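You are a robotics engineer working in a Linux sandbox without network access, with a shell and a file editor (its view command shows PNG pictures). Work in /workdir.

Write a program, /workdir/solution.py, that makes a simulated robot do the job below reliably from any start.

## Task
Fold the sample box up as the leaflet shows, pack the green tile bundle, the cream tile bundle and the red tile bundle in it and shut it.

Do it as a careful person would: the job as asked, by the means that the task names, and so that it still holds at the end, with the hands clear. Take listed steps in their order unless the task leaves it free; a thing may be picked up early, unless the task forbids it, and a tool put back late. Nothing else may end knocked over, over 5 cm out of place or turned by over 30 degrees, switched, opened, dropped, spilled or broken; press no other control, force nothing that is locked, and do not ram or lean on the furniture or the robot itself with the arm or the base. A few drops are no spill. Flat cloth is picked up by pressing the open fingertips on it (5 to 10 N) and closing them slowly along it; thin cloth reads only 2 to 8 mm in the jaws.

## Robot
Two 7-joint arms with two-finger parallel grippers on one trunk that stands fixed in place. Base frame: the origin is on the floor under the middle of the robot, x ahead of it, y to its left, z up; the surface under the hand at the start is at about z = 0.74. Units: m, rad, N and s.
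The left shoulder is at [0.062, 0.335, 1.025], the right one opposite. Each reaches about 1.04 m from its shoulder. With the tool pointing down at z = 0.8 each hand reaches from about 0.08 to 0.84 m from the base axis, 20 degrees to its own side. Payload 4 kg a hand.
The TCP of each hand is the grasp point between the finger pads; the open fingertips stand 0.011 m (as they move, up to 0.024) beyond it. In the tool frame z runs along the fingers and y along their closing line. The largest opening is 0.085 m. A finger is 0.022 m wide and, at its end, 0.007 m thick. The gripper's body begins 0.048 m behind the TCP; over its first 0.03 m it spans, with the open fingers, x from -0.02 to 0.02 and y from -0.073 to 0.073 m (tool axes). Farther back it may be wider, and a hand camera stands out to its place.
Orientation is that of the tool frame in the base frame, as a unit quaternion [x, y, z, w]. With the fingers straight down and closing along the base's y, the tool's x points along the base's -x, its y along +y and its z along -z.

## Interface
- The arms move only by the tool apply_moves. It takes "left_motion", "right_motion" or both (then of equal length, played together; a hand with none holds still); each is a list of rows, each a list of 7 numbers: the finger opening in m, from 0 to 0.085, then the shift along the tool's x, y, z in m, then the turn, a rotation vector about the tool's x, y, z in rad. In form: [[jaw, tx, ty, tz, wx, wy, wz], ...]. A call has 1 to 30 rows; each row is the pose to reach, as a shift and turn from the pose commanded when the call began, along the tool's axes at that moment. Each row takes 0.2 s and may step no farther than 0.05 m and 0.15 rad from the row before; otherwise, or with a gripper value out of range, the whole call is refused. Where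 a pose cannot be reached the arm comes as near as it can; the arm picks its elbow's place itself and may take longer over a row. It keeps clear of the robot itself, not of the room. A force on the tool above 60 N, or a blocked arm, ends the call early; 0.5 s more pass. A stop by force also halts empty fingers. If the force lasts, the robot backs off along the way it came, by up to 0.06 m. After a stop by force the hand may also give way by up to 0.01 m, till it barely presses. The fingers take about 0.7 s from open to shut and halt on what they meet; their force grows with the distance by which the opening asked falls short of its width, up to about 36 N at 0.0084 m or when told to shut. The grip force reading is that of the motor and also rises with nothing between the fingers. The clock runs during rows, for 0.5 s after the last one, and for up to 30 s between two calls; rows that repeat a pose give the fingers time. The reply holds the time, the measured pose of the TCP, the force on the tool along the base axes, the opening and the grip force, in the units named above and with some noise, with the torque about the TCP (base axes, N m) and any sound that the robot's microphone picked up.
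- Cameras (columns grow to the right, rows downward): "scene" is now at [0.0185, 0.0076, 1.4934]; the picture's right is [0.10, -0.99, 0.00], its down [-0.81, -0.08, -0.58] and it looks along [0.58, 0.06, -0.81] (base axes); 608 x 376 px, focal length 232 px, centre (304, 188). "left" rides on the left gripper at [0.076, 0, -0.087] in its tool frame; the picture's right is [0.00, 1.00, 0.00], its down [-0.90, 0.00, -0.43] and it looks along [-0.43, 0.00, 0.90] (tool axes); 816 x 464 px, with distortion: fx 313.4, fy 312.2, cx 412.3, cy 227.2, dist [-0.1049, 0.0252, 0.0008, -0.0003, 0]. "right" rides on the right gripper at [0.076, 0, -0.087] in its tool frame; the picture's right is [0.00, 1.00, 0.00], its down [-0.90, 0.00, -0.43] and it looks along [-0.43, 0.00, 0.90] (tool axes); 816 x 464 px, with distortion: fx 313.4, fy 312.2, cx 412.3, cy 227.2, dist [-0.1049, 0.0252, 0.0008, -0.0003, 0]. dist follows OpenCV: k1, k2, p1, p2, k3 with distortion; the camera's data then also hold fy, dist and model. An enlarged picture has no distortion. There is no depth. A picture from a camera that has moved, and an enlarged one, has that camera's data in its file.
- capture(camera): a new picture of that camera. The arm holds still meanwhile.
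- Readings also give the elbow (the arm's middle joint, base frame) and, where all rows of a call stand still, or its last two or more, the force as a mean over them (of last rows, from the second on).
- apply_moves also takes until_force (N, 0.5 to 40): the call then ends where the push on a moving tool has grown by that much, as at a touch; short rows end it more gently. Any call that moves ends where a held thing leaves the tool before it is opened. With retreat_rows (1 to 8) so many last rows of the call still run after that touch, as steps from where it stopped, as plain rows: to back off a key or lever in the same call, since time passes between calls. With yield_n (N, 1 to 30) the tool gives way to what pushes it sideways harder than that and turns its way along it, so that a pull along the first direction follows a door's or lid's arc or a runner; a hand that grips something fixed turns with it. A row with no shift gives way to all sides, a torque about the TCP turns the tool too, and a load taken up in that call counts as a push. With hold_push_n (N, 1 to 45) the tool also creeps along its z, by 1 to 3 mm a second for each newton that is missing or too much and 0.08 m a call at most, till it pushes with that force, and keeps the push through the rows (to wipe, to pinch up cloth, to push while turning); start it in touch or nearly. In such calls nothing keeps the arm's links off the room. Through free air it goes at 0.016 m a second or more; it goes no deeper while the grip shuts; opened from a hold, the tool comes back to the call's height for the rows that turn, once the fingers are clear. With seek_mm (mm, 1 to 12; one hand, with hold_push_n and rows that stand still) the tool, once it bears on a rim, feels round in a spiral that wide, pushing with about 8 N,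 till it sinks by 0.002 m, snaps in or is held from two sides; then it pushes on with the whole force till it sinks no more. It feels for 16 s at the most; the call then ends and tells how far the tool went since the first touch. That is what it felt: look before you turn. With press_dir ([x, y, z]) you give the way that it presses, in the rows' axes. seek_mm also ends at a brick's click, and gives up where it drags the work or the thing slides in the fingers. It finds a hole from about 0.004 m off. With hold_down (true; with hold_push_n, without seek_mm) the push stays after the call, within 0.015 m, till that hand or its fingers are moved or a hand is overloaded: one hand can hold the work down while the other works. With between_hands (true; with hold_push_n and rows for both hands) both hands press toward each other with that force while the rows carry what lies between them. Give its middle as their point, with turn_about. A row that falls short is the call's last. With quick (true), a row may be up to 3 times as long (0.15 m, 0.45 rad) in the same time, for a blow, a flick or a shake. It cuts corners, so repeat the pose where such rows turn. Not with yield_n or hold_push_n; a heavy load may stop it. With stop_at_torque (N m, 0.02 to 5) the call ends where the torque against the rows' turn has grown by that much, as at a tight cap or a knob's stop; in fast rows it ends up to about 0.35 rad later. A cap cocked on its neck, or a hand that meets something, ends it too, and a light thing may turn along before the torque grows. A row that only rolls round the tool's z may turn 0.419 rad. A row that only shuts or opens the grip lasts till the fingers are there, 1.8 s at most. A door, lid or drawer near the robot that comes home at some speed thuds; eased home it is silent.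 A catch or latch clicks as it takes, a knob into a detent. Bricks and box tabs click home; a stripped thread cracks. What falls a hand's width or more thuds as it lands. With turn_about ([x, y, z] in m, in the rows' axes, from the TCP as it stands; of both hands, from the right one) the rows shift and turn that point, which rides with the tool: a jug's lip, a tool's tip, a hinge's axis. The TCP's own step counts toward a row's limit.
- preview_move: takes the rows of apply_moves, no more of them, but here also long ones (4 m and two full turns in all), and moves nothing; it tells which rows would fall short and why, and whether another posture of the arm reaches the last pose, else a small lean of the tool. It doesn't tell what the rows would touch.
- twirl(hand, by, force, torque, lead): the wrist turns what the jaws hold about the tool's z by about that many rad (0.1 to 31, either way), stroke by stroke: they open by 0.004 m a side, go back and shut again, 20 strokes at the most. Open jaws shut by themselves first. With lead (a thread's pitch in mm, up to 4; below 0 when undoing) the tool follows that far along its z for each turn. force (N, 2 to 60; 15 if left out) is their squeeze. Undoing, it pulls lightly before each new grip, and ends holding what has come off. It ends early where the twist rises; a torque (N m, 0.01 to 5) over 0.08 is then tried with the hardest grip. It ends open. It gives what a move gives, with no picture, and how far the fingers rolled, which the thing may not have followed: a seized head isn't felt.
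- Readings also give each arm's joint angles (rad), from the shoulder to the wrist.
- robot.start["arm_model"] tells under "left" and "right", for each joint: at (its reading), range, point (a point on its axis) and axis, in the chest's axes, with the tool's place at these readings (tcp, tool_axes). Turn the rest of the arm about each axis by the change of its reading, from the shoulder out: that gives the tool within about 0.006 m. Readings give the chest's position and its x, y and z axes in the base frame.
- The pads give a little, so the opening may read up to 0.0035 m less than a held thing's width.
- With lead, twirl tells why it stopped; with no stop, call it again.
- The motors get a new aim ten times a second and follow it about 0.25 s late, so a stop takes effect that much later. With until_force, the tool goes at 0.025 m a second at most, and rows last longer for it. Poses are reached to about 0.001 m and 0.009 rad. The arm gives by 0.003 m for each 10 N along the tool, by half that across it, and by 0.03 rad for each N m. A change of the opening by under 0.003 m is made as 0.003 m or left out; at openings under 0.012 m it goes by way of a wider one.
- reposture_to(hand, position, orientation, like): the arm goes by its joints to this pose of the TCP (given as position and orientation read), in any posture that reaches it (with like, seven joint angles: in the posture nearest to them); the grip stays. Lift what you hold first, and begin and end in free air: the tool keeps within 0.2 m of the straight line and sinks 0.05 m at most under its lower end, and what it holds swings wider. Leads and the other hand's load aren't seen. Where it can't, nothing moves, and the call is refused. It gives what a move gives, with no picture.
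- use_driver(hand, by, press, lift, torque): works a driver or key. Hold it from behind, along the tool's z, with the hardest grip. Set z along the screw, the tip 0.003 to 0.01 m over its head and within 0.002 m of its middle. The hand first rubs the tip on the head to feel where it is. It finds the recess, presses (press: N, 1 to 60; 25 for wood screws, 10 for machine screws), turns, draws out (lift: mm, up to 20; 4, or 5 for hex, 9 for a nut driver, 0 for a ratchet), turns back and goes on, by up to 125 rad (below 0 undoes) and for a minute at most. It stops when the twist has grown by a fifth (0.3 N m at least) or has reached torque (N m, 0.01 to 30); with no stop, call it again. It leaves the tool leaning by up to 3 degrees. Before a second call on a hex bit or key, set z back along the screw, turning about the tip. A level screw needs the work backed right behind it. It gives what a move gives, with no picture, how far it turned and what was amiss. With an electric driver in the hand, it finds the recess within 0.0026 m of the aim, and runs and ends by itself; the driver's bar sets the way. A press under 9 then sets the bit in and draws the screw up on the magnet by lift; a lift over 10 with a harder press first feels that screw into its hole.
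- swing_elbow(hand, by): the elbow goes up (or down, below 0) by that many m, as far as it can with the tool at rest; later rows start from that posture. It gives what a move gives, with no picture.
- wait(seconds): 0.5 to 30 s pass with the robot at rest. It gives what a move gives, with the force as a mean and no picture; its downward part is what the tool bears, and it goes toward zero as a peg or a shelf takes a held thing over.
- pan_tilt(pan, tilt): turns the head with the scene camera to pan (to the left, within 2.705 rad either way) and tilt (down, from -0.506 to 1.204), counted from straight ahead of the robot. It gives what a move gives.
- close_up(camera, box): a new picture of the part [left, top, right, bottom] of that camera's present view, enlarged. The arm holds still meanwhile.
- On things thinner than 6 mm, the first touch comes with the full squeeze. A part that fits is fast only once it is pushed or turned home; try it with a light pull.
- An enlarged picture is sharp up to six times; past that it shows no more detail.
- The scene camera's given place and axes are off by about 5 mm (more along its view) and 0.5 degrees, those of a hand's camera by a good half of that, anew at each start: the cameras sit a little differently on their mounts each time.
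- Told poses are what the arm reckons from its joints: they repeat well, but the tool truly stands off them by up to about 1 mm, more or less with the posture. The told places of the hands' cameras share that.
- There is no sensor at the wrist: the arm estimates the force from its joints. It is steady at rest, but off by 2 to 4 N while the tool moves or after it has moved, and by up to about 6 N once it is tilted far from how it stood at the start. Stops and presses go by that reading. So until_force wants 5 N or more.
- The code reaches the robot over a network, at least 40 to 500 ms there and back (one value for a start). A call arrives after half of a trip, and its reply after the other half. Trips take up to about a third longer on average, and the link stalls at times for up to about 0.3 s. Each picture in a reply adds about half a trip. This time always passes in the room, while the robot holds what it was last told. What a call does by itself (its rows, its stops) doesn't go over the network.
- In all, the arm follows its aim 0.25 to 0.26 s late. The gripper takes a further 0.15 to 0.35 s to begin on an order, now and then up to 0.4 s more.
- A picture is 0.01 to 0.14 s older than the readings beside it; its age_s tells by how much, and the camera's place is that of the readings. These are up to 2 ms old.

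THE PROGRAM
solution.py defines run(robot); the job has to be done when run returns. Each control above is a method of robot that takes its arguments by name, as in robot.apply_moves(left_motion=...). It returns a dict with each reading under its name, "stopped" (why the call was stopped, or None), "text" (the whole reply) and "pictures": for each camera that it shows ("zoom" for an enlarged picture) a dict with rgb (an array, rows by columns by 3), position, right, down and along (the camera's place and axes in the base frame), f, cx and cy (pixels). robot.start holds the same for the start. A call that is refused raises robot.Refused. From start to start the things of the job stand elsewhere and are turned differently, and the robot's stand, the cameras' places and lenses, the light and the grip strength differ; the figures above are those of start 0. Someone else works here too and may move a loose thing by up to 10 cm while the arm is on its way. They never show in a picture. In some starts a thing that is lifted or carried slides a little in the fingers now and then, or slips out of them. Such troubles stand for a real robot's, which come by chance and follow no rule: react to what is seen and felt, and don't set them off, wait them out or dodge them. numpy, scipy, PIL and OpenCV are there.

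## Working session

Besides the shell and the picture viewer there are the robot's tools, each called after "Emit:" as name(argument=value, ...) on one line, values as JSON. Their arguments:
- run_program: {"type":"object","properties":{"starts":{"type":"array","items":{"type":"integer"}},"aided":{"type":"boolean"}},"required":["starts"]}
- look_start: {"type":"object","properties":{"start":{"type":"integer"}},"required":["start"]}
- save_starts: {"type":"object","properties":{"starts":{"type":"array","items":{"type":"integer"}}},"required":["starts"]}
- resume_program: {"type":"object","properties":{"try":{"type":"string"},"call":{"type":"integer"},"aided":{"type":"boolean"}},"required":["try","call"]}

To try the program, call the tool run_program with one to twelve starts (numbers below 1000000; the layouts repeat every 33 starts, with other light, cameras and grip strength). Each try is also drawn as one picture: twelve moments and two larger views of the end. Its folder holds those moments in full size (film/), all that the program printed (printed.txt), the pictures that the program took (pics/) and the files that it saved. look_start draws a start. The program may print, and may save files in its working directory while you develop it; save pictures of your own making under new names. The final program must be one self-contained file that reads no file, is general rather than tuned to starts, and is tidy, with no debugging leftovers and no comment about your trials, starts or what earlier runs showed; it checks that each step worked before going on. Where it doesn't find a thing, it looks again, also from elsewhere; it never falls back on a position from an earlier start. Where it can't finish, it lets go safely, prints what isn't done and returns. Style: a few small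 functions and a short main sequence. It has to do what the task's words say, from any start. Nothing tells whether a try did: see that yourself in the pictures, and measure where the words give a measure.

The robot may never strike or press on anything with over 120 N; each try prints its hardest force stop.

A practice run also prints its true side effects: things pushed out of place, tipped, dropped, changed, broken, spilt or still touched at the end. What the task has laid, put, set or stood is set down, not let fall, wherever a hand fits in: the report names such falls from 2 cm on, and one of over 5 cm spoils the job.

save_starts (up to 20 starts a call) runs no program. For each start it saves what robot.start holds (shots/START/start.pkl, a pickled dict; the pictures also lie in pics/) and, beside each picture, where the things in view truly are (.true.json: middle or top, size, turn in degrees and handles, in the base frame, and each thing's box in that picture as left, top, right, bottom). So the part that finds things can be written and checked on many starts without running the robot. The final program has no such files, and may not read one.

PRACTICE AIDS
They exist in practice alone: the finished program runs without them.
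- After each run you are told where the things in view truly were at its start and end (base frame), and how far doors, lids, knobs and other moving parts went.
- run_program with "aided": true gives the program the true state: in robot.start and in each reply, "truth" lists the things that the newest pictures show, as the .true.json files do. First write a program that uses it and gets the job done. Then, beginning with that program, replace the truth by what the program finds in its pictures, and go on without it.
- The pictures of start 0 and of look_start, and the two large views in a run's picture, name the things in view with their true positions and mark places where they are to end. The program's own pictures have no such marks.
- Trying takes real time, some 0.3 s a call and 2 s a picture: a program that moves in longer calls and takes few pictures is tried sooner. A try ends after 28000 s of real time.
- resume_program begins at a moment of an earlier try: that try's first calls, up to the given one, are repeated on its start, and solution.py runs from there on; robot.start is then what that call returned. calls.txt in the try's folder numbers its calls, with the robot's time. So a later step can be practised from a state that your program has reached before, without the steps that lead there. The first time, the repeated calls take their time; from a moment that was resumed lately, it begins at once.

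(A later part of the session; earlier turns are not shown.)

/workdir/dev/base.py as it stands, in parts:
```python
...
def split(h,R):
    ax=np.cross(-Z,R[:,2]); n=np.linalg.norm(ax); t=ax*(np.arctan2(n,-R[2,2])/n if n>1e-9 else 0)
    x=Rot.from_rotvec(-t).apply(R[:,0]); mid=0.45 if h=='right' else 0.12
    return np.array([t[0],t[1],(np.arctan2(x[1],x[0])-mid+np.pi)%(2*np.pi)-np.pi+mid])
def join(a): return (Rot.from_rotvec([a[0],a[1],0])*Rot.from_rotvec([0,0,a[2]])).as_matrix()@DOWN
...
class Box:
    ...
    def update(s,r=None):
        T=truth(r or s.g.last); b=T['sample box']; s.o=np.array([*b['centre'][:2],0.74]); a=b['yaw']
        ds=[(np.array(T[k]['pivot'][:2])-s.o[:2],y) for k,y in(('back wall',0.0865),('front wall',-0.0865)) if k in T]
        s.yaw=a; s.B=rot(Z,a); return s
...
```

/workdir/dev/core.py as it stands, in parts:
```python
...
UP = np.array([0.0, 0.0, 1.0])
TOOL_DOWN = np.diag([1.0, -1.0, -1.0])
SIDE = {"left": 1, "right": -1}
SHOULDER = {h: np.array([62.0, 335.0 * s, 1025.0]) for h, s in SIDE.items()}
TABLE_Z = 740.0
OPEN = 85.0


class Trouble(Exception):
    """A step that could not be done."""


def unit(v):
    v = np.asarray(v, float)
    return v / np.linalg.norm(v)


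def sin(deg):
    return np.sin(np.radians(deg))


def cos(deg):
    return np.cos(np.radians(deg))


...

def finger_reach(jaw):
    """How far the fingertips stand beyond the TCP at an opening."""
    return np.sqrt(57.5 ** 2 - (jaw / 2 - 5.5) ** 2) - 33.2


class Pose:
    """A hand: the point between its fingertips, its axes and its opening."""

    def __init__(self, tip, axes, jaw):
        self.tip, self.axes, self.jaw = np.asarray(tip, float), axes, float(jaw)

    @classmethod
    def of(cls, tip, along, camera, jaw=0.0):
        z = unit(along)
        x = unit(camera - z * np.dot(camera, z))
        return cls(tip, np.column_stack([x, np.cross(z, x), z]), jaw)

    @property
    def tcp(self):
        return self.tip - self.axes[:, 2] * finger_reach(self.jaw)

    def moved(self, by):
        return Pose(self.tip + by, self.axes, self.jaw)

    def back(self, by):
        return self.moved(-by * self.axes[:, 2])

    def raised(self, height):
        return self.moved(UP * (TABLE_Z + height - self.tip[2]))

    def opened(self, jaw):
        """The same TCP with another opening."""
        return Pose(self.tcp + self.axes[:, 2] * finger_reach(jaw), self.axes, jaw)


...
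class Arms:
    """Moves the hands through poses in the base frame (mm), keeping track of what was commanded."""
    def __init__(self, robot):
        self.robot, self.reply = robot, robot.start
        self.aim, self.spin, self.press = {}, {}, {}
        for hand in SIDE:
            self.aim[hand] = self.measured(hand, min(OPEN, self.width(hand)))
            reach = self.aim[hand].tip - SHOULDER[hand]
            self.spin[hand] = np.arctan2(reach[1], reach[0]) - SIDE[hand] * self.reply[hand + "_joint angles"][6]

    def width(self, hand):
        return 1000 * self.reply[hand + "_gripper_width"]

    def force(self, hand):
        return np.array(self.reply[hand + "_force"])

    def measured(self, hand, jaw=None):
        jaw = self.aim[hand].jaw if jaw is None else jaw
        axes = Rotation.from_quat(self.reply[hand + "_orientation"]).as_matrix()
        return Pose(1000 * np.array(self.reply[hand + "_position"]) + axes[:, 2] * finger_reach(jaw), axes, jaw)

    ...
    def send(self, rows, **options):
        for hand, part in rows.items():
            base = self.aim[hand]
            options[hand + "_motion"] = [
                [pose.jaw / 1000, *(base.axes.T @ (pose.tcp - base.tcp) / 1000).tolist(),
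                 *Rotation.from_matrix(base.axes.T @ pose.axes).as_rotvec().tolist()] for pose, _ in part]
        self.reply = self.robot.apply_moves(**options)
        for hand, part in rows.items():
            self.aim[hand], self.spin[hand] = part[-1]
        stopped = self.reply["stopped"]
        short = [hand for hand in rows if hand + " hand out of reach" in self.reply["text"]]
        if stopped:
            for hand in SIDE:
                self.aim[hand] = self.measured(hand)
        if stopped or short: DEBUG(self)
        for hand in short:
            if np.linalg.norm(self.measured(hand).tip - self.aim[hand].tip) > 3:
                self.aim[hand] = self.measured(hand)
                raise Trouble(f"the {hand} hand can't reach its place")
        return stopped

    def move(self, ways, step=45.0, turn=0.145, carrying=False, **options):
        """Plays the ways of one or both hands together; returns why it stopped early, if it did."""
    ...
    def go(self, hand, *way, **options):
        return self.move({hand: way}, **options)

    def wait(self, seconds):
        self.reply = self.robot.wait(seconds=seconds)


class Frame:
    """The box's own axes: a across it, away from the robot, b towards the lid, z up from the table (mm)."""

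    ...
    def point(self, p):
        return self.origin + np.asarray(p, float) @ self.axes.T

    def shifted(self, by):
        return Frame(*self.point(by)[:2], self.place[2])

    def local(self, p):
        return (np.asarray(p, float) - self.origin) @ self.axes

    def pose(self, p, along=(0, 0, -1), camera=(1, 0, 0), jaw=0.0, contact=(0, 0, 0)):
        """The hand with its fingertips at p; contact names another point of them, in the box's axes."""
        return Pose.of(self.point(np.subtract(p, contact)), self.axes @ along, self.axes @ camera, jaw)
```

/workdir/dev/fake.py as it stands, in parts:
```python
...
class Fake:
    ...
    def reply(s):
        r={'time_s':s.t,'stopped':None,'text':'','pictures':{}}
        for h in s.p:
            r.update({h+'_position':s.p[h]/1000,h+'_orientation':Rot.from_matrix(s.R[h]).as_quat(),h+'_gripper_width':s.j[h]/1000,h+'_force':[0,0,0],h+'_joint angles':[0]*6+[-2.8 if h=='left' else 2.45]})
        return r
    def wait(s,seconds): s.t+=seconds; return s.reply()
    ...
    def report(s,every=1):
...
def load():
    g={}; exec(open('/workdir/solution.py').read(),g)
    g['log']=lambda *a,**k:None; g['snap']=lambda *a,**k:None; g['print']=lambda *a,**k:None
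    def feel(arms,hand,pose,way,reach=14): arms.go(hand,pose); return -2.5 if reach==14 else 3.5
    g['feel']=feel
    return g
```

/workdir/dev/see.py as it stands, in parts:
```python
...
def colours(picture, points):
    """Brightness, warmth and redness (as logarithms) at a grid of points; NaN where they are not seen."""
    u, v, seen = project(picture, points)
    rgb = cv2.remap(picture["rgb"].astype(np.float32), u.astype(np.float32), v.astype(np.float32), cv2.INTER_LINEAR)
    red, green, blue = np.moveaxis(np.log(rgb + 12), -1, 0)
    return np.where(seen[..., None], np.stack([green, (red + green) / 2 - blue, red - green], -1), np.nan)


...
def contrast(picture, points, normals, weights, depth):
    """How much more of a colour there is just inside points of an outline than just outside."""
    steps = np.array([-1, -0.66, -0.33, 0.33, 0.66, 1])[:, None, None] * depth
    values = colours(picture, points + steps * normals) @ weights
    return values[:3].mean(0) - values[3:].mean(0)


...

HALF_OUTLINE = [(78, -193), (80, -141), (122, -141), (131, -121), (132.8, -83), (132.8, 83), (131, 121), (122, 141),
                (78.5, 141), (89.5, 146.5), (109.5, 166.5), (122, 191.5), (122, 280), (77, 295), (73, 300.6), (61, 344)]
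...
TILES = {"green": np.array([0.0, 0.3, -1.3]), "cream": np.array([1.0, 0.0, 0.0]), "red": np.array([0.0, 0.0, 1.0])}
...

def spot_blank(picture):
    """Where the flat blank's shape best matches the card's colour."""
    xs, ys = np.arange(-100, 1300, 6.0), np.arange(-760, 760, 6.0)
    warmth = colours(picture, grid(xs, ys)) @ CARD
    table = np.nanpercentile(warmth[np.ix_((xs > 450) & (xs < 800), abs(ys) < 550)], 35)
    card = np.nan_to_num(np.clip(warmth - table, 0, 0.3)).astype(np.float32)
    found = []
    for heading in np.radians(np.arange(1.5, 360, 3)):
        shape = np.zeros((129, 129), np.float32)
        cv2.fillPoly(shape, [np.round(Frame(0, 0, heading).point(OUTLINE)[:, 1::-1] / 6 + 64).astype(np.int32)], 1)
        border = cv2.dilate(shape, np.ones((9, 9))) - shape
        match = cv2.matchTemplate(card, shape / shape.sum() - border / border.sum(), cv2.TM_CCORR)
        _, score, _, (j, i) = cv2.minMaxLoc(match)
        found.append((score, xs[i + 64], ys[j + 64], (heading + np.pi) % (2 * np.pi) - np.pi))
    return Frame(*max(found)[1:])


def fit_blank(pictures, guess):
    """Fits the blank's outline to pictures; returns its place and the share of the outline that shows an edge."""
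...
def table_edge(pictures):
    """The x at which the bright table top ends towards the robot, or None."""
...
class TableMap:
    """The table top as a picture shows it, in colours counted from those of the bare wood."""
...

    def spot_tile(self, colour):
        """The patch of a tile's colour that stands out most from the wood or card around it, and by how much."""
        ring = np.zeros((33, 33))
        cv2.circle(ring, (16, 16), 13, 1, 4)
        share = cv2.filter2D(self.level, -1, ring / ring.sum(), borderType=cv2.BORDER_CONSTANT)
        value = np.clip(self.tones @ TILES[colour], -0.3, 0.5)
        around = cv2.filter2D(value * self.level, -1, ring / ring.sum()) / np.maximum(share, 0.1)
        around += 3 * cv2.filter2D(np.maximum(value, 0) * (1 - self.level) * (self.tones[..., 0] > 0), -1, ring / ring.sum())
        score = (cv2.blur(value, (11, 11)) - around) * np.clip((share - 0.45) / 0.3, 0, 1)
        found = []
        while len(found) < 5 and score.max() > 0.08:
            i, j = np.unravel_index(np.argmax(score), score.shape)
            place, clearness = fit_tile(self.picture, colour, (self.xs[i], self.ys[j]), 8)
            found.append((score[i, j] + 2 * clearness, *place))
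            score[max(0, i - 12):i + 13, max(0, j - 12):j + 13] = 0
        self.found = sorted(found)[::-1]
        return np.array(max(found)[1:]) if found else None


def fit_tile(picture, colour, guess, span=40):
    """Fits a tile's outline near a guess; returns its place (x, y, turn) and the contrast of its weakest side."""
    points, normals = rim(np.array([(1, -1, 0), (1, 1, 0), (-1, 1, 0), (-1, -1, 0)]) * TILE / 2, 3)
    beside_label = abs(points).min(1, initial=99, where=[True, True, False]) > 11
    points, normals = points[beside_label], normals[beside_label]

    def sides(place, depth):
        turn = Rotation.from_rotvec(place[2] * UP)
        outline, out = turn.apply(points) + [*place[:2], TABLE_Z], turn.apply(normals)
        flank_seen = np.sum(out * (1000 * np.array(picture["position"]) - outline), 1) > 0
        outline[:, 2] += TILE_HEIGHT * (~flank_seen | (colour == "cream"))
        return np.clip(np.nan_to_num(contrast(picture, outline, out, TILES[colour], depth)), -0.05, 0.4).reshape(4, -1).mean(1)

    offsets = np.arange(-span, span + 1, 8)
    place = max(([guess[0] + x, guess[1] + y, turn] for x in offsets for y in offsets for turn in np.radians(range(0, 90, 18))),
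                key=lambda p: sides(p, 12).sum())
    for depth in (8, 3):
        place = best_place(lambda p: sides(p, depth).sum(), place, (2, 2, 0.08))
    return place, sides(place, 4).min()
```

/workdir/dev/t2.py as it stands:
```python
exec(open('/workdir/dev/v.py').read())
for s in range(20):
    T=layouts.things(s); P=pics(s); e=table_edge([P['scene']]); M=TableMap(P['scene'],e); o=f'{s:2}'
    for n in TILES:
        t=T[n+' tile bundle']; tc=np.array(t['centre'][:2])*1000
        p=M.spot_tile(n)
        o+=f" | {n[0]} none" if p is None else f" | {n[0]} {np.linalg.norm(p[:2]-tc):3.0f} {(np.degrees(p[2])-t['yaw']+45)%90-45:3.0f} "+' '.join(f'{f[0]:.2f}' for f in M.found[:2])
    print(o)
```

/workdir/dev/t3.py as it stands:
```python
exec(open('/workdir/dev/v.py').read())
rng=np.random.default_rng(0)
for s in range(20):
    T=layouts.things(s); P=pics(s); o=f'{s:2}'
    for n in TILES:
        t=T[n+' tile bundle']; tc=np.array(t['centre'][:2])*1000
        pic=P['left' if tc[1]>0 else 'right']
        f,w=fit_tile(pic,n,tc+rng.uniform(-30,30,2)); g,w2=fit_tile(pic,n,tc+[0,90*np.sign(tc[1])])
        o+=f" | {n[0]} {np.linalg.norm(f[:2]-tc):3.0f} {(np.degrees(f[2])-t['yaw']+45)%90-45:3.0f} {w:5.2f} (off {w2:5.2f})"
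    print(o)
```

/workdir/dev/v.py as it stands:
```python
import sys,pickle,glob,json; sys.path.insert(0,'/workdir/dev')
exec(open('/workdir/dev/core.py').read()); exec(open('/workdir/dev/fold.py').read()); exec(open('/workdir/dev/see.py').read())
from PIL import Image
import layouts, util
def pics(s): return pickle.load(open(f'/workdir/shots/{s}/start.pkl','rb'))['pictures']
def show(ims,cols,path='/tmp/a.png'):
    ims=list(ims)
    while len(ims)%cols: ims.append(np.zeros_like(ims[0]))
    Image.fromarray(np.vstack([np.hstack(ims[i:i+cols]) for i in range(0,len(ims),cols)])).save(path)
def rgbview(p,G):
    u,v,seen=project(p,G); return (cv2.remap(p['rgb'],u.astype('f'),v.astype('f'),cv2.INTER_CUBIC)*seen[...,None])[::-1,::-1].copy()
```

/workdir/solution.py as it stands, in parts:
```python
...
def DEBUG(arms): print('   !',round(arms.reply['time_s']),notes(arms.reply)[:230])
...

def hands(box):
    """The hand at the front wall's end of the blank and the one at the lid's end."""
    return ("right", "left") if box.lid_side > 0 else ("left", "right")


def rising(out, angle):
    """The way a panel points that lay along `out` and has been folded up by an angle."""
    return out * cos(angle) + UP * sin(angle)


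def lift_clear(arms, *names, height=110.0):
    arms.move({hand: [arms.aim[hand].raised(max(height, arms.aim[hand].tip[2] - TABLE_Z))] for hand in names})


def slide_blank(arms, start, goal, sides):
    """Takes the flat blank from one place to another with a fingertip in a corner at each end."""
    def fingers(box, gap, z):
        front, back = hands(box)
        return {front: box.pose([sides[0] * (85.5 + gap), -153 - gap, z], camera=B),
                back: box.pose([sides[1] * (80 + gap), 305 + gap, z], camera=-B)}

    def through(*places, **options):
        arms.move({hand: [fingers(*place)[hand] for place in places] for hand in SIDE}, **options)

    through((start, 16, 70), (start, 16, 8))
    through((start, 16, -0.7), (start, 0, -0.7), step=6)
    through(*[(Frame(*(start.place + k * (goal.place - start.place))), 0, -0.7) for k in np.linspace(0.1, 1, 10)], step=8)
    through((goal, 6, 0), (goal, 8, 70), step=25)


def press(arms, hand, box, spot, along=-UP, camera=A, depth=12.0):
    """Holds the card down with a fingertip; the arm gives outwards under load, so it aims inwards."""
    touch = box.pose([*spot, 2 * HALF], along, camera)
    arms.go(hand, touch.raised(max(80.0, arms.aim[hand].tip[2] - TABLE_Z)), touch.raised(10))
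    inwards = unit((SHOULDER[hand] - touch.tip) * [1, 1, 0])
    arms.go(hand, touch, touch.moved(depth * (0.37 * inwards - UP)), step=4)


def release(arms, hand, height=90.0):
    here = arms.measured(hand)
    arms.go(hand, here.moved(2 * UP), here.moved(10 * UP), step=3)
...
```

```bash
cd /workdir; python - <<'EOF'
s=open('dev/see.py').read()
s=s.replace("(self.xs[i], self.ys[j]), 8)","(self.xs[i], self.ys[j]), 24)")
s=s.replace("contrast(picture, outline, out, TILES[colour], depth)","contrast(picture, outline, out, weights, depth)")
s=s.replace('''normals[beside_label]

''','''normals[beside_label]
    dark = colour != "cream"
    weights = TILES[colour] - [0.3 * dark, 0, 0]

''').replace('''TILE_HEIGHT * (~flank_seen | (colour == "cream"))''','''TILE_HEIGHT * ~(flank_seen & dark)''')
open('dev/see.py','w').write(s)
EOF
time python dev/t2.py | cut -c1-100; python dev/t3.py | sed 's/(off *[-0-9.]*)//g' | awk 'NR<10'
```

```text
 0 | g  16   0 0.59 | c  14  -1 0.68 0.22 | r  10   0 0.89 0.76
 1 | g   7  -1 0.32 | c  11  -1 0.67 0.34 | r  10  -1 0.56
 2 | g  10  -1 0.39 | c  12  -1 0.66 0.47 | r   5   4 0.56
 3 | g  13   1 0.52 | c  12   0 0.90 0.37 | r  11  -0 0.68
 4 | g  11  -1 0.38 | c  11   0 0.78 0.30 | r  15   1 0.64
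 5 | g   6   0 0.53 | c  11   1 0.71 0.25 | r   8   1 0.70
 6 | g   2   0 0.52 | c   3  -3 0.41 0.21 | r   6   1 0.84 0.62
 7 | g   9   0 0.86 | c  11   0 0.89 0.38 | r  14  -4 1.05 0.88
 8 | g   9   1 0.51 0.15 | c   9  -0 0.72 0.31 | r   4   0 0.82 0.70
 9 | g   5  -0 0.65 | c   6  -1 0.80 0.35 | r   5   0 0.99
10 | g   2  -1 0.62 | c   2   0 0.85 0.37 | r   5  -1 0.98
11 | g   9   1 0.71 0.09 | c  10  -1 0.83 0.35 | r   3   0 0.62 0.50
12 | g   5  -0 0.85 | c  11  -0 0.91 0.18 | r  13   0 1.03
13 | g  22   1 0.69 | c  25  -0 0.87 0.35 | r  12  -0 0.97
14 | g   7   1 0.60 | c  11  -1 0.77 0.35 | r   2   2 0.95 0.86
15 | g   9   0 0.72 | c   9  -0 0.93 0.36 | r   8   1 0.64
16 | g   4  -1 0.80 | c   6   0 0.95 0.32 | r   3  -1 0.75 0.52
17 | g   6   2 0.67 | c   5   0 0.93 0.40 | r   3   1 0.96
18 | g  12   1 0.50 | c 221 -31 0.25 0.11 | r  11  -1 0.86
19 | g  22   2 0.64 | c  24  -1 0.92 0.32 | r  23  -1 0.96 0.81
 0 | g   3   0  0.23  | c   3   0  0.37  | r   3  -1  0.08 
 1 | g   3  -0  0.25  | c   4  -1  0.38  | r   2   0  0.03 
 2 | g   3  -0  0.14  | c   5  -0  0.25  | r   3   5  0.10 
 3 | g  30 -29  0.00  | c   2  -1  0.33  | r   3   0  0.23 
 4 | g   1   0  0.24  | c   2   0  0.19  | r   5   0  0.40 
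 5 | g   4   0  0.31  | c   4   1  0.29  | r  10   0  0.00 
 6 | g   2   0  0.32  | c   2   1  0.28  | r   8   5  0.18 
 7 | g   3  -0  0.23  | c   3   0  0.36  | r  10  -1  0.16 
 8 | g   3  -0  0.32  | c   6  -1  0.30  | r   9   4  0.02 
real	0m8.457s
user	0m8.516s
sys	0m0.077s
```

```bash
mkdir -p /workdir/src; cd /workdir; python - <<'EOF'
core=open('dev/core.py').read()
core='''"""Folds a flat sample box as its leaflet shows, packs three tile bundles in it and shuts it.

Lengths are in mm. Headings and turns are in radians, all other angles in degrees.
"""
'''+core
core=core.replace('''        self.aim, self.spin, self.press = {}, {}, {}
''','''        self.aim, self.spin, self.clicks = {}, {}, 0
''')
core=core.replace('''    def force(self, hand):
        return np.array(self.reply[hand + "_force"])

''','')
core=core.replace('''        stopped = self.reply["stopped"]
''','''        self.clicks += self.reply["text"].count("click")
        stopped = self.reply["stopped"]
''')
core=core.replace('''        if stopped or short: DEBUG(self)
''','''        log(self, None if stopped or short else False)
''')
core=core.replace('''            if stopped:
                return stopped
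            first = last''','''            if stopped and not carrying and "until_force" not in options:
                raise Trouble(f"a hand was stopped: {stopped}")
            if stopped:
                return stopped
            first = last''')
core=core.replace('''        self.reply = self.robot.wait(seconds=seconds)
''','''        self.reply = self.robot.wait(seconds=seconds)

    def look(self, camera):
        return self.robot.capture(camera=camera)["pictures"][camera]
''')
core=core.replace('''def finger_reach(jaw):''','''def rising(out, angle):
    """The way a panel points that lay along `out` and has been folded up by an angle."""
    return out * cos(angle) + UP * sin(angle)


def finger_reach(jaw):''')
core=core.replace('''jaw=0.0, contact=(0, 0, 0)):
        """The hand with its fingertips at p; contact names another point of them, in the box's axes."""
        return Pose.of(self.point(np.subtract(p, contact)), self.axes @ along, self.axes @ camera, jaw)''','''jaw=0.0):
        """The hand with its fingertips at p, pointing along a way, with its camera to one side."""
        return Pose.of(self.point(p), self.axes @ along, self.axes @ camera, jaw)''')
core=core.replace('''OPEN = 85.0
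''','''OPEN = 85.0

# The blank, measured from the middle of its floor to the middle of the card's thickness.
A, B = np.eye(3)[:2]
HALF = 1.4
SIDE_HINGE, EAR_HINGE, END_HINGE, WING_HINGE = 81.5, 83.2, 86.5, 77.0
WALL, LID, WING, FLAP = 51.3, 162.8, 45.0, 43.4
HALF_OUTLINE = [(78, -193), (80, -141), (122, -141), (131, -121), (132.8, -83), (132.8, 83), (131, 121), (122, 141),
                (78.5, 141), (89.5, 146.5), (109.5, 166.5), (122, 191.5), (122, 280), (77, 295), (73, 300.6), (61, 344)]
OUTLINE = np.array([(a, b, 2) for a, b in HALF_OUTLINE] + [(-a, b, 2) for a, b in HALF_OUTLINE[::-1]], float)
TILE, TILE_HEIGHT = 48.0, 18.0

# Colours, as weights on brightness, warmth and redness.
CARD = np.array([0.0, 1.0, 0.5])
TILES = {"green": np.array([0.0, 0.3, -1.3]), "cream": np.array([1.0, 0.0, 0.0]), "red": np.array([0.0, 0.0, 1.0])}
''')
core=core.replace('''class Pose:''','''# ---------------------------------------------------------------- Moving


class Pose:''')
core+='''

def hands(box):
    """The hand at the front wall's end of the box and the one at the lid's end."""
    return ("right", "left") if box.lid_side > 0 else ("left", "right")


def within_reach(hand, pose):
    return np.linalg.norm(pose.tcp - 310 * pose.axes[:, 2] - SHOULDER[hand]) < 700


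def lift_clear(arms, *names, height=110.0):
    arms.move({hand: [arms.aim[hand].raised(max(height, arms.aim[hand].tip[2] - TABLE_Z))] for hand in names})


def step_aside(arms, *names):
    """Takes hands off to the sides, out of the head camera's view."""
    lift_clear(arms, *names, height=100)
    arms.move({hand: [Pose.of([260, 600 * SIDE[hand], TABLE_Z + 230], -UP, np.array([1.0, 0, 0]), arms.aim[hand].jaw)]
               for hand in names})


def press(arms, hand, box, spot, along=-UP, camera=A, depth=12.0):
    """Holds the card down with a fingertip; the arm gives outwards under load, so it aims inwards."""
    touch = box.pose(spot, along, camera)
    arms.go(hand, touch.raised(max(80.0, arms.aim[hand].tip[2] - TABLE_Z)), touch.moved(7 * UP))
    inwards = unit((SHOULDER[hand] - touch.tip) * [1, 1, 0])
    arms.go(hand, touch, touch.moved(depth * (0.37 * inwards - UP)), step=4)


def release(arms, hand, height=90.0):
    here = arms.measured(hand)
    arms.go(hand, here.moved(2 * UP), here.moved(10 * UP), step=3)
    arms.go(hand, here.raised(height))


def feel(arms, hand, pose, way, reach=14.0):
    """Goes to a pose and on along a way till something holds the finger back; returns how far it got."""
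    for beyond in np.arange(1.0, reach, 3.0):
        arms.go(hand, pose.moved(beyond * way), step=5)
        got = np.dot(arms.measured(hand).tip - pose.tip, way)
        if got < beyond - 2.0:
            log(arms, f"felt {got:.1f}")
            return got
    raise Trouble("the card's edge is not where it should be")


def pinch(arms, hand, grip, what, thickness=2 * HALF):
    """Shuts the fingers, which stand open round a grip, and checks what they hold."""
    arms.go(hand, *[grip.opened(jaw) for jaw in np.arange(arms.aim[hand].jaw - 16, 6, -16)], grip, grip, grip, grip)
    if arms.width(hand) > thickness + 2:
        arms.wait(0.5)
    log(arms, f"pinched {what} {arms.width(hand):.1f}")
    if not thickness - 1.8 < arms.width(hand) < thickness + 3:
        raise Trouble(f"the {what} is not between the fingers")


def let_go(arms, hand, jaw=36.0, height=100.0):
    here = arms.measured(hand)
    arms.go(hand, here.opened(jaw / 2), here.opened(jaw), here.opened(jaw), here.opened(jaw))
    lift_clear(arms, hand, height=height)
'''
open('src/1_move.py','w').write(core)

see=open('dev/see.py').read()
a=see.index('HALF_OUTLINE = '); b=see.index('def spot_blank'); see=see[:a]+see[b:]
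see='\n\n# ---------------------------------------------------------------- Seeing\n'+see
see=see.replace("        self.found = sorted(found)[::-1]\n        return np.array(max(found)[1:]) if found else None","        return np.array(max(found)[1:]) if found and max(found)[0] > 0.25 else None")
see=see.replace('''    def spot_tile(self, colour):
        """The patch of a tile's colour that stands out most from the wood or card around it, and by how much."""''','''    def is_flat(self, spot):
        """Whether there is nothing but wood or flat card round a spot."""
        return self.level[np.ix_(abs(self.xs - spot[0]) < 55, abs(self.ys - spot[1]) < 55)].mean() > 0.97

    def spot_tile(self, colour):
        """The place of the patch of a tile's colour that stands out most from the wood or card round it, or None."""''')
see+='''

def lid_slope(picture, box):
    """How much farther the lid's far edge seems to lie at the front than at its hinge; a shut lid shows none."""
    across = np.arange(40.0, 220.0)
    points = box.point([[(a, b, WALL + 2 * HALF) for a in across] for b in (-60, -50, -40, 40, 50, 60)])
    warmth = (colours(picture, points) @ CARD).reshape(2, 3, -1).mean(1)
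    card = warmth > np.nanmedian(warmth[1, -60:]) + 0.12
    front, rear = [across[row].max(initial=0) for row in card]
    return front - rear if rear else np.inf


class Table:
    """What has been seen of the table: its front edge, its free room and the tiles' places."""

    def __init__(self, arms):
        self.arms, self.edge, self.map, self.tiles = arms, None, None, {}
        arms.robot.pan_tilt(pan=0.0, tilt=0.92)

    def views(self):
        """Pictures of the table: from the head and, as long as more are wanted, from above with each hand."""
        step_aside(self.arms, *SIDE)
        yield self.arms.look("scene")
        for hand, side in SIDE.items():
            for y in (380, 120):
                above = Pose.of([480, side * y, TABLE_Z + 270], [0.5, 0, -1], UP, OPEN)
                self.arms.go(hand, above)
                yield self.arms.look(hand)
            step_aside(self.arms, hand)

    def survey(self, colours_wanted, blank_wanted=False):
        """Looks till the things wanted are found; returns the blank's place if that is among them."""
        missing, box, self.map = list(colours_wanted), None, None
        for picture in self.views():
            self.edge = self.edge or table_edge([picture])
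            if self.edge is None:
                continue
            seen = TableMap(picture, self.edge)
            self.map = self.map or seen
            for colour in list(missing):
                place = seen.spot_tile(colour)
                if place is not None:
                    self.tiles[colour] = place
                    missing.remove(colour)
            if blank_wanted and box is None:
                fitted, share = fit_blank([picture], spot_blank(picture))
                box = fitted if share > 0.6 else None
            log(self.arms, f"survey edge {self.edge} {box and box.place} {self.tiles}")
            if not missing and (box or not blank_wanted):
                return box
        raise Trouble("can't find the " + (f"{missing[0]} tile bundle" if missing else "flat box"))
'''
open('src/2_see.py','w').write(see)
EOF
cat > src/3_tiles.py <<'EOF'


# ---------------------------------------------------------------- Tiles


def tile_grip(hand, place, box=None):
    """The open hand round a tile; it leans back as far as it must to reach it."""
    spot = np.array([*place[:2], TABLE_Z])
    outwards = unit((spot - SHOULDER[hand]) * [1, 1, 0])
    ways = [np.array([np.cos(turn), np.sin(turn), 0]) for turn in place[2] + np.pi / 2 * np.arange(4)]
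    if box and in_tray(box, place):
        from_middle = spot - box.origin
        ways = sorted(ways, key=lambda way: -abs(way @ from_middle))[:2]
        spot[2] += 2 * HALF
    ahead = max(ways, key=lambda way: way @ outwards)
    for lean in range(0, 46, 5):
        grip = Pose.of(spot + max(7, 2 + 11 * sin(lean)) * UP, ahead * sin(lean) - UP * cos(lean), ahead, 74)
        if within_reach(hand, grip) and within_reach(hand, grip.back(90)):
            break
    return grip


def in_tray(box, place):
    return max(abs(box.local([*place[:2], 0])[:2])) < 75


def hover_over_tile(arms, table, colour, box):
    """Brings a hand over a tile and looks at it from there till it lies right under it; returns that hand."""
    for _ in range(7):
        guess = table.tiles[colour]
        hand = "left" if guess[1] > 0 else "right"
        if box and in_tray(box, guess):
            hand = min(SIDE, key=lambda name: np.linalg.norm(arms.aim[name].tip[:2] - guess[:2]))
        other, = set(SIDE) - {hand}
        if abs(arms.aim[other].tip[1]) < 590:
            step_aside(arms, other)
        above = tile_grip(hand, guess, box).back(90)
        arms.go(hand, above.raised(max(above.tip[2], arms.aim[hand].tip[2]) - TABLE_Z), above)
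        place, clearness = fit_tile(arms.look(hand), colour, guess)
        log(arms, f"{colour} {place} {clearness:.2f}")
        if clearness < 0.07:
            table.survey([colour])
            continue
        table.tiles[colour] = place
        if np.linalg.norm(place[:2] - guess[:2]) < 20:
            return hand
    raise Trouble(f"can't get a good look at the {colour} tile bundle")


def grasp_tile(arms, hand, grip):
    """Takes a tile by two opposite sides; if that fails, the hand goes back up, open."""
    arms.go(hand, grip.back(70), grip.back(25))
    if not arms.go(hand, grip, until_force=12):
        closed = Pose(grip.tip, grip.axes, 38)
        arms.go(hand, Pose(grip.tip, grip.axes, 56), closed, closed, closed, closed)
        log(arms, f"grasped {arms.width(hand):.1f}")
        if abs(arms.width(hand) - TILE + 1) < 4:
            return True
    arms.go(hand, *[arms.aim[hand].opened(grip.jaw)] * 3, grip.back(90))
    return False


def set_down(arms, hand, goal):
    """Lowers a held tile till it stands, lets go of it and rises."""
    arms.go(hand, goal.moved(-2 * UP), until_force=10, carrying=True)
    free = arms.measured(hand)
    arms.go(hand, *[Pose(free.tip + UP, free.axes, TILE + 10)] * 4)
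    lift_clear(arms, hand, height=97)


def carry_tile(arms, hand, goal, box):
    """Carries a tile low over the table, and higher over the box, and sets it down; returns where it was left."""
    start = arms.aim[hand]

    def at(share):
        tip = start.tip + share * (goal.tip - start.tip)
        a, b, _ = box.local(tip) if box else (np.inf, 0, 0)
        lift = np.interp(max(abs(a) - 83, abs(b - 121) - 209), [50, 90], [64, 26])
        return Pose(tip + lift * UP, goal.axes, goal.jaw)

    way = [at(share) for share in np.linspace(0, 1, 2 + int(np.linalg.norm(goal.tip - start.tip) / 25))]
    if arms.go(hand, Pose(way[0].tip, start.axes, start.jaw), *way, goal.moved(24 * UP), step=26, carrying=True):
        log(arms, f"carry stopped {arms.width(hand):.1f}")
        arms.wait(1)
        goal = arms.aim[hand].moved(UP * (goal.tip[2] - arms.aim[hand].tip[2]))
    if arms.width(hand) > TILE - 5:
        set_down(arms, hand, goal)
    else:
        lift_clear(arms, hand, height=97)
    return np.array([*goal.tip[:2], np.arctan2(goal.axes[1, 1], goal.axes[0, 1])])


def move_tile(arms, table, colour, is_placed, destination, box=None):
    """Moves a tile till it is seen to lie well; destination gives the hand's pose for setting it down."""
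    for _ in range(7):
        hand = hover_over_tile(arms, table, colour, box)
        if is_placed(table.tiles[colour]):
            return
        grip = tile_grip(hand, table.tiles[colour], box)
        goal = destination(hand, Pose(grip.tip, grip.axes, 38))
        if grasp_tile(arms, hand, grip):
            table.tiles[colour] = carry_tile(arms, hand, goal, box)
    raise Trouble(f"the {colour} tile bundle could not be moved")


def parking(table, colour, hand, grip, room):
    """The grip at the nearest free spot that is easy to reach and has enough room."""
    others = [place[:2] for name, place in table.tiles.items() if name != colour]
    spots = [np.array([x, y * SIDE[hand]]) for x in np.arange(table.edge + 70, 730, 15) for y in range(200, 560, 15)]
    for spot in sorted(spots, key=lambda spot: np.linalg.norm(spot - grip.tip[:2])):
        if (within_reach(hand, Pose([*spot, TABLE_Z + 150], TOOL_DOWN, 0)) and table.map.is_flat(spot)
                and all(np.linalg.norm(spot - other) > 105 for other in others) and room(spot) > 15):
            return Pose([*spot, grip.tip[2]], grip.axes, grip.jaw)
    raise Trouble(f"there is no free spot for the {colour} tile bundle")


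def work_room(box, spot):
    """How far a tile at a spot is outside the room that the hands need round the box."""
    a, b, _ = box.local([*spot[:2], 0])
    return min(outside_blank(box, spot) - 68, max(abs(a) - 112, abs(b - 75) - 475))


def outside_blank(box, spot):
    return -cv2.pointPolygonTest(OUTLINE[:, :2].astype(np.float32), box.local([*spot[:2], 0])[:2].tolist(), True)


def clear_tiles(arms, table, path):
    """Parks the tiles that lie on the blank's path or in the hands' way; returns whether there were any."""
    def room(spot):
        return min(work_room(path[-1], spot), *[outside_blank(box, spot) - 48 for box in path])

    in_the_way = [colour for colour in TILES if room(table.tiles[colour]) < 0]
    for colour in in_the_way:
        move_tile(arms, table, colour, lambda place: room(place) > 0,
                  lambda hand, grip: parking(table, colour, hand, grip, room))
    return bool(in_the_way)


def pack_tile(arms, table, box, colour):
    """Packs a tile: two lie side by side and the third behind them, clear of where the wings and flap come down."""
    def is_packed(place):
        a, b, _ = box.local([*place[:2], 0])
        turn = place[2] - box.place[2]
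        return max(abs(a), abs(b - 2)) + TILE / 2 * (abs(np.cos(turn)) + abs(np.sin(turn))) < 70

    def destination(hand, grip):
        if grip.axes[2, 2] > -0.999:
            return parking(table, colour, hand, grip, lambda spot: work_room(box, spot))
        crosswise = B if hand == hands(box)[0] else -B
        spot, camera = {"green": ((30, -19), A), "cream": ((-30, -19), A), "red": ((0, 39), crosswise)}[colour]
        return box.pose([*spot, 7 + 2 * HALF], camera=camera, jaw=grip.jaw)

    move_tile(arms, table, colour, is_packed, destination, box)


def pack_tiles(arms, table, box):
    table.survey(TILES)
    for colour in TILES:
        pack_tile(arms, table, box, colour)
    step_aside(arms, *SIDE)


# ---------------------------------------------------------------- Bringing the blank to the table's edge


def corner_fingers(box, sides, edge, gap=0.0, lift=0.0):
    """A fingertip in a corner at each end of the blank, on its far (1) or near (-1) side."""
    poses = {}
    for hand, side, (a, b), end in zip(hands(box), sides, ((85.5, -153), (80, 305)), (-1, 1)):
        lean = 16 if side > 0 else 0
        spot = np.array([side * (a + lean / 20 + gap), b + end * gap, 6.5 * sin(lean) + lift])
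        spot[2] += np.interp(box.point(spot)[0] - edge, [20, 35], [1.3, -0.7])
        poses[hand] = box.pose(spot, A * sin(lean) - UP * cos(lean), -end * B)
    return poses


def next_slide(box, goal, edge):
    """Where to slide the blank next, and from which sides: away from the back, square to the edge, up to the edge."""
    turn = abs(goal.place[2] - box.place[2])
    if turn < 0.05 and abs(goal.place[1] - box.place[1]) < 15:
        return goal, (1, 1) if box.place[0] > goal.place[0] - 10 else (-1, -1)
    front_x, middle_x, lid_x = box.point([(-85, -153, 0), (0, 70, 0), (-80, 305, 0)])[:, 0]
    spare = min(front_x, lid_x) - edge - 50
    if spare > 30:
        return box.shifted(-spare * A), (1, 1)
    x = max(goal.place[0] + 20, middle_x - 90 * turn)
    return Frame(x, *goal.place[1:]), (1, -1) if front_x > lid_x else (-1, 1)


def between(start, goal):
    return [Frame(*(start.place + share * (goal.place - start.place))) for share in np.linspace(0, 1, 11)]


def slide_path(box, goal, edge):
    path = [box]
    while not np.allclose(path[-1].place, goal.place) and len(path) < 50:
        path += between(path[-1], next_slide(path[-1], goal, edge)[0])
    return path + [goal]


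def slide_blank(arms, start, goal, sides, edge):
    def through(*places, **options):
        poses = [corner_fingers(box, sides, edge, gap, lift) for box, gap, lift in places]
        arms.move({hand: [pose[hand] for pose in poses] for hand in SIDE}, **options)

    through((start, 15, 90), (start, 15, 9))
    through((start, 15, 0), (start, 0, 0), step=6)
    through(*[(box, 0, 0) for box in between(start, goal)], step=8)
    through((goal, 6, 1), (goal, 8, 70), step=25)
    log(arms, f"slid {sides} {goal.place}")


def look_at_blank(arms, guess, sides, edge):
    """Looks at both ends of the blank with the hands; returns its place (or None) and that of the table's edge."""
    lift_clear(arms, *SIDE)
    arms.move({hand: [pose] for hand, pose in corner_fingers(guess, sides, edge, 15, 125).items()})
    pictures = [arms.look(hand) for hand in SIDE]
    box, share = fit_blank(pictures, guess)
    near_edge = table_edge(pictures)
    log(arms, f"blank {box.place[:2]} {np.degrees(box.place[2]):.1f} {share:.2f} edge {near_edge}")
    in_place = share > 0.6 and np.linalg.norm(box.origin - guess.origin) < 45
    return box if in_place else None, near_edge if near_edge and abs(near_edge - edge) < 30 else edge


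def lay_out_blank(arms, table):
    """Lays the blank along the table's edge with one side over it, so that a finger can get under that side."""
    box = reached = None
    for _ in range(14):
        box = box or table.survey(TILES, blank_wanted=True)
        goal = reached or Frame(table.edge + 90, -70 * box.lid_side, np.pi / 2 * box.lid_side)
        if clear_tiles(arms, table, slide_path(box, goal, table.edge)):
            box = None
            continue
        box, table.edge = look_at_blank(arms, box, next_slide(box, goal, table.edge)[1], table.edge)
        if box and reached and np.all(abs(box.place - reached.place) < [9, 9, 0.025]):
            return reached
        reached = None
        if box:
            goal = Frame(table.edge + 90, *goal.place[1:])
            target, sides = next_slide(box, goal, table.edge)
            slide_blank(arms, box, target, sides, table.edge)
            box, reached = target, goal if target is goal else None
    raise Trouble("the flat box could not be brought to the table's edge")
EOF
cat > src/4_fold.py <<'EOF'


# ---------------------------------------------------------------- Folding the tray


def ramp(box, out, edge, angle):
    """A slanting finger whose flank carries a panel's edge, and whose tip pushes the panel once that is steep."""
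    slant, lean = (0.42, 0.42) if out @ A < 0 else (0.2, 0.62)
    along = unit(-slant * out - lean * B - UP)
    flank = unit(-out - along * np.dot(-out, along))
    tip = edge - 16 * rising(out, max(angle, 90 - np.degrees(np.arctan(slant)))) - 2.5 * rising(out, angle)
    return box.pose(tip - 11 * flank, along, A)


def side_ramp(box, side, angle):
    out = side * A
    return ramp(box, out, out * SIDE_HINGE + 50 * B + HALF * UP + WALL * rising(out, angle), angle)


def start_far_side(arms, box):
    """Holds the far side down and lifts the rest of the blank, so that the far side stays raised a little."""
    front, back = hands(box)

    def lifting(angle):
        hinge = A * SIDE_HINGE + 50 * B + HALF * UP + 2 * SIDE_HINGE * rising(-A, angle)
        return ramp(box, -A, hinge + WALL * rising(-A, 1.27 * angle), 1.27 * angle)

    press(arms, front, box, (104, -30, 2 * HALF), camera=unit(A - 0.5 * B))
    ready = lifting(0).moved(box.axes @ (-16 * A))
    arms.go(back, ready.raised(100), ready)
    box = box.shifted(A * (feel(arms, back, lifting(0).moved(box.axes @ (-6 * A)), box.axes @ A, 26) - 3.5))
    arms.go(back, *map(lifting, np.arange(2.5, 56, 2.5)))
    log(arms, "up")
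    arms.wait(4)
    arms.go(back, *map(lifting, np.arange(52, 7, -4)), lifting(4).moved(box.axes @ (-8 * A)), ready.moved(box.axes @ (-6 * A)))
    release(arms, front)
    log(arms, "far side started")
    return box


def fold_side(arms, box, side):
    """Folds a side far over and holds it there a while, since card springs back by about two fifths."""
    back = hands(box)[1]
    start, over = (0, 158) if side < 0 else (14, 162)
    first = side_ramp(box, side, start)
    ready = first.moved(box.axes @ (20 * side * A))
    if side > 0:
        arms.go(back, ready.raised(110), ready.raised(30))
    arms.go(back, ready)
    if side < 0:
        box = box.shifted(A * (feel(arms, back, first.moved(box.axes @ (-6 * A)), box.axes @ A, 28) - 3.5))
    arms.go(back, side_ramp(box, side, start), step=6)
    arms.go(back, *[side_ramp(box, side, angle) for angle in np.linspace(start + 4, over, 36)])
    log(arms, "over")
    arms.wait(12)
    arms.go(back, *[side_ramp(box, side, angle) for angle in range(150, 69, -10)],
            side_ramp(box, side, 70).moved(box.axes @ (6 * side * A)))
    lift_clear(arms, back)
    log(arms, "side")
    return box


def fold_sides(arms, box):
    """Stands both sides up; returns the box's place as the finger felt it."""
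    front = hands(box)[0]
    box = start_far_side(arms, box)
    press(arms, front, box, (0, -50, 2 * HALF), camera=unit(A - 0.5 * B))
    box = fold_side(arms, box, -1)
    fold_side(arms, box, 1)
    release(arms, front, 110)
    arms.go(front, box.pose([0, -160, 110]))
    return box


def side_grip(box, side, angle=90.0):
    up = rising(side * A, angle)
    return box.pose(side * SIDE_HINGE * A + 50 * B + 18 * up, unit(-0.25 * B - up), B)


def hold_side(arms, box, side):
    """Takes a side between the fingers, which keeps it upright and holds the box."""
    back = hands(box)[1]
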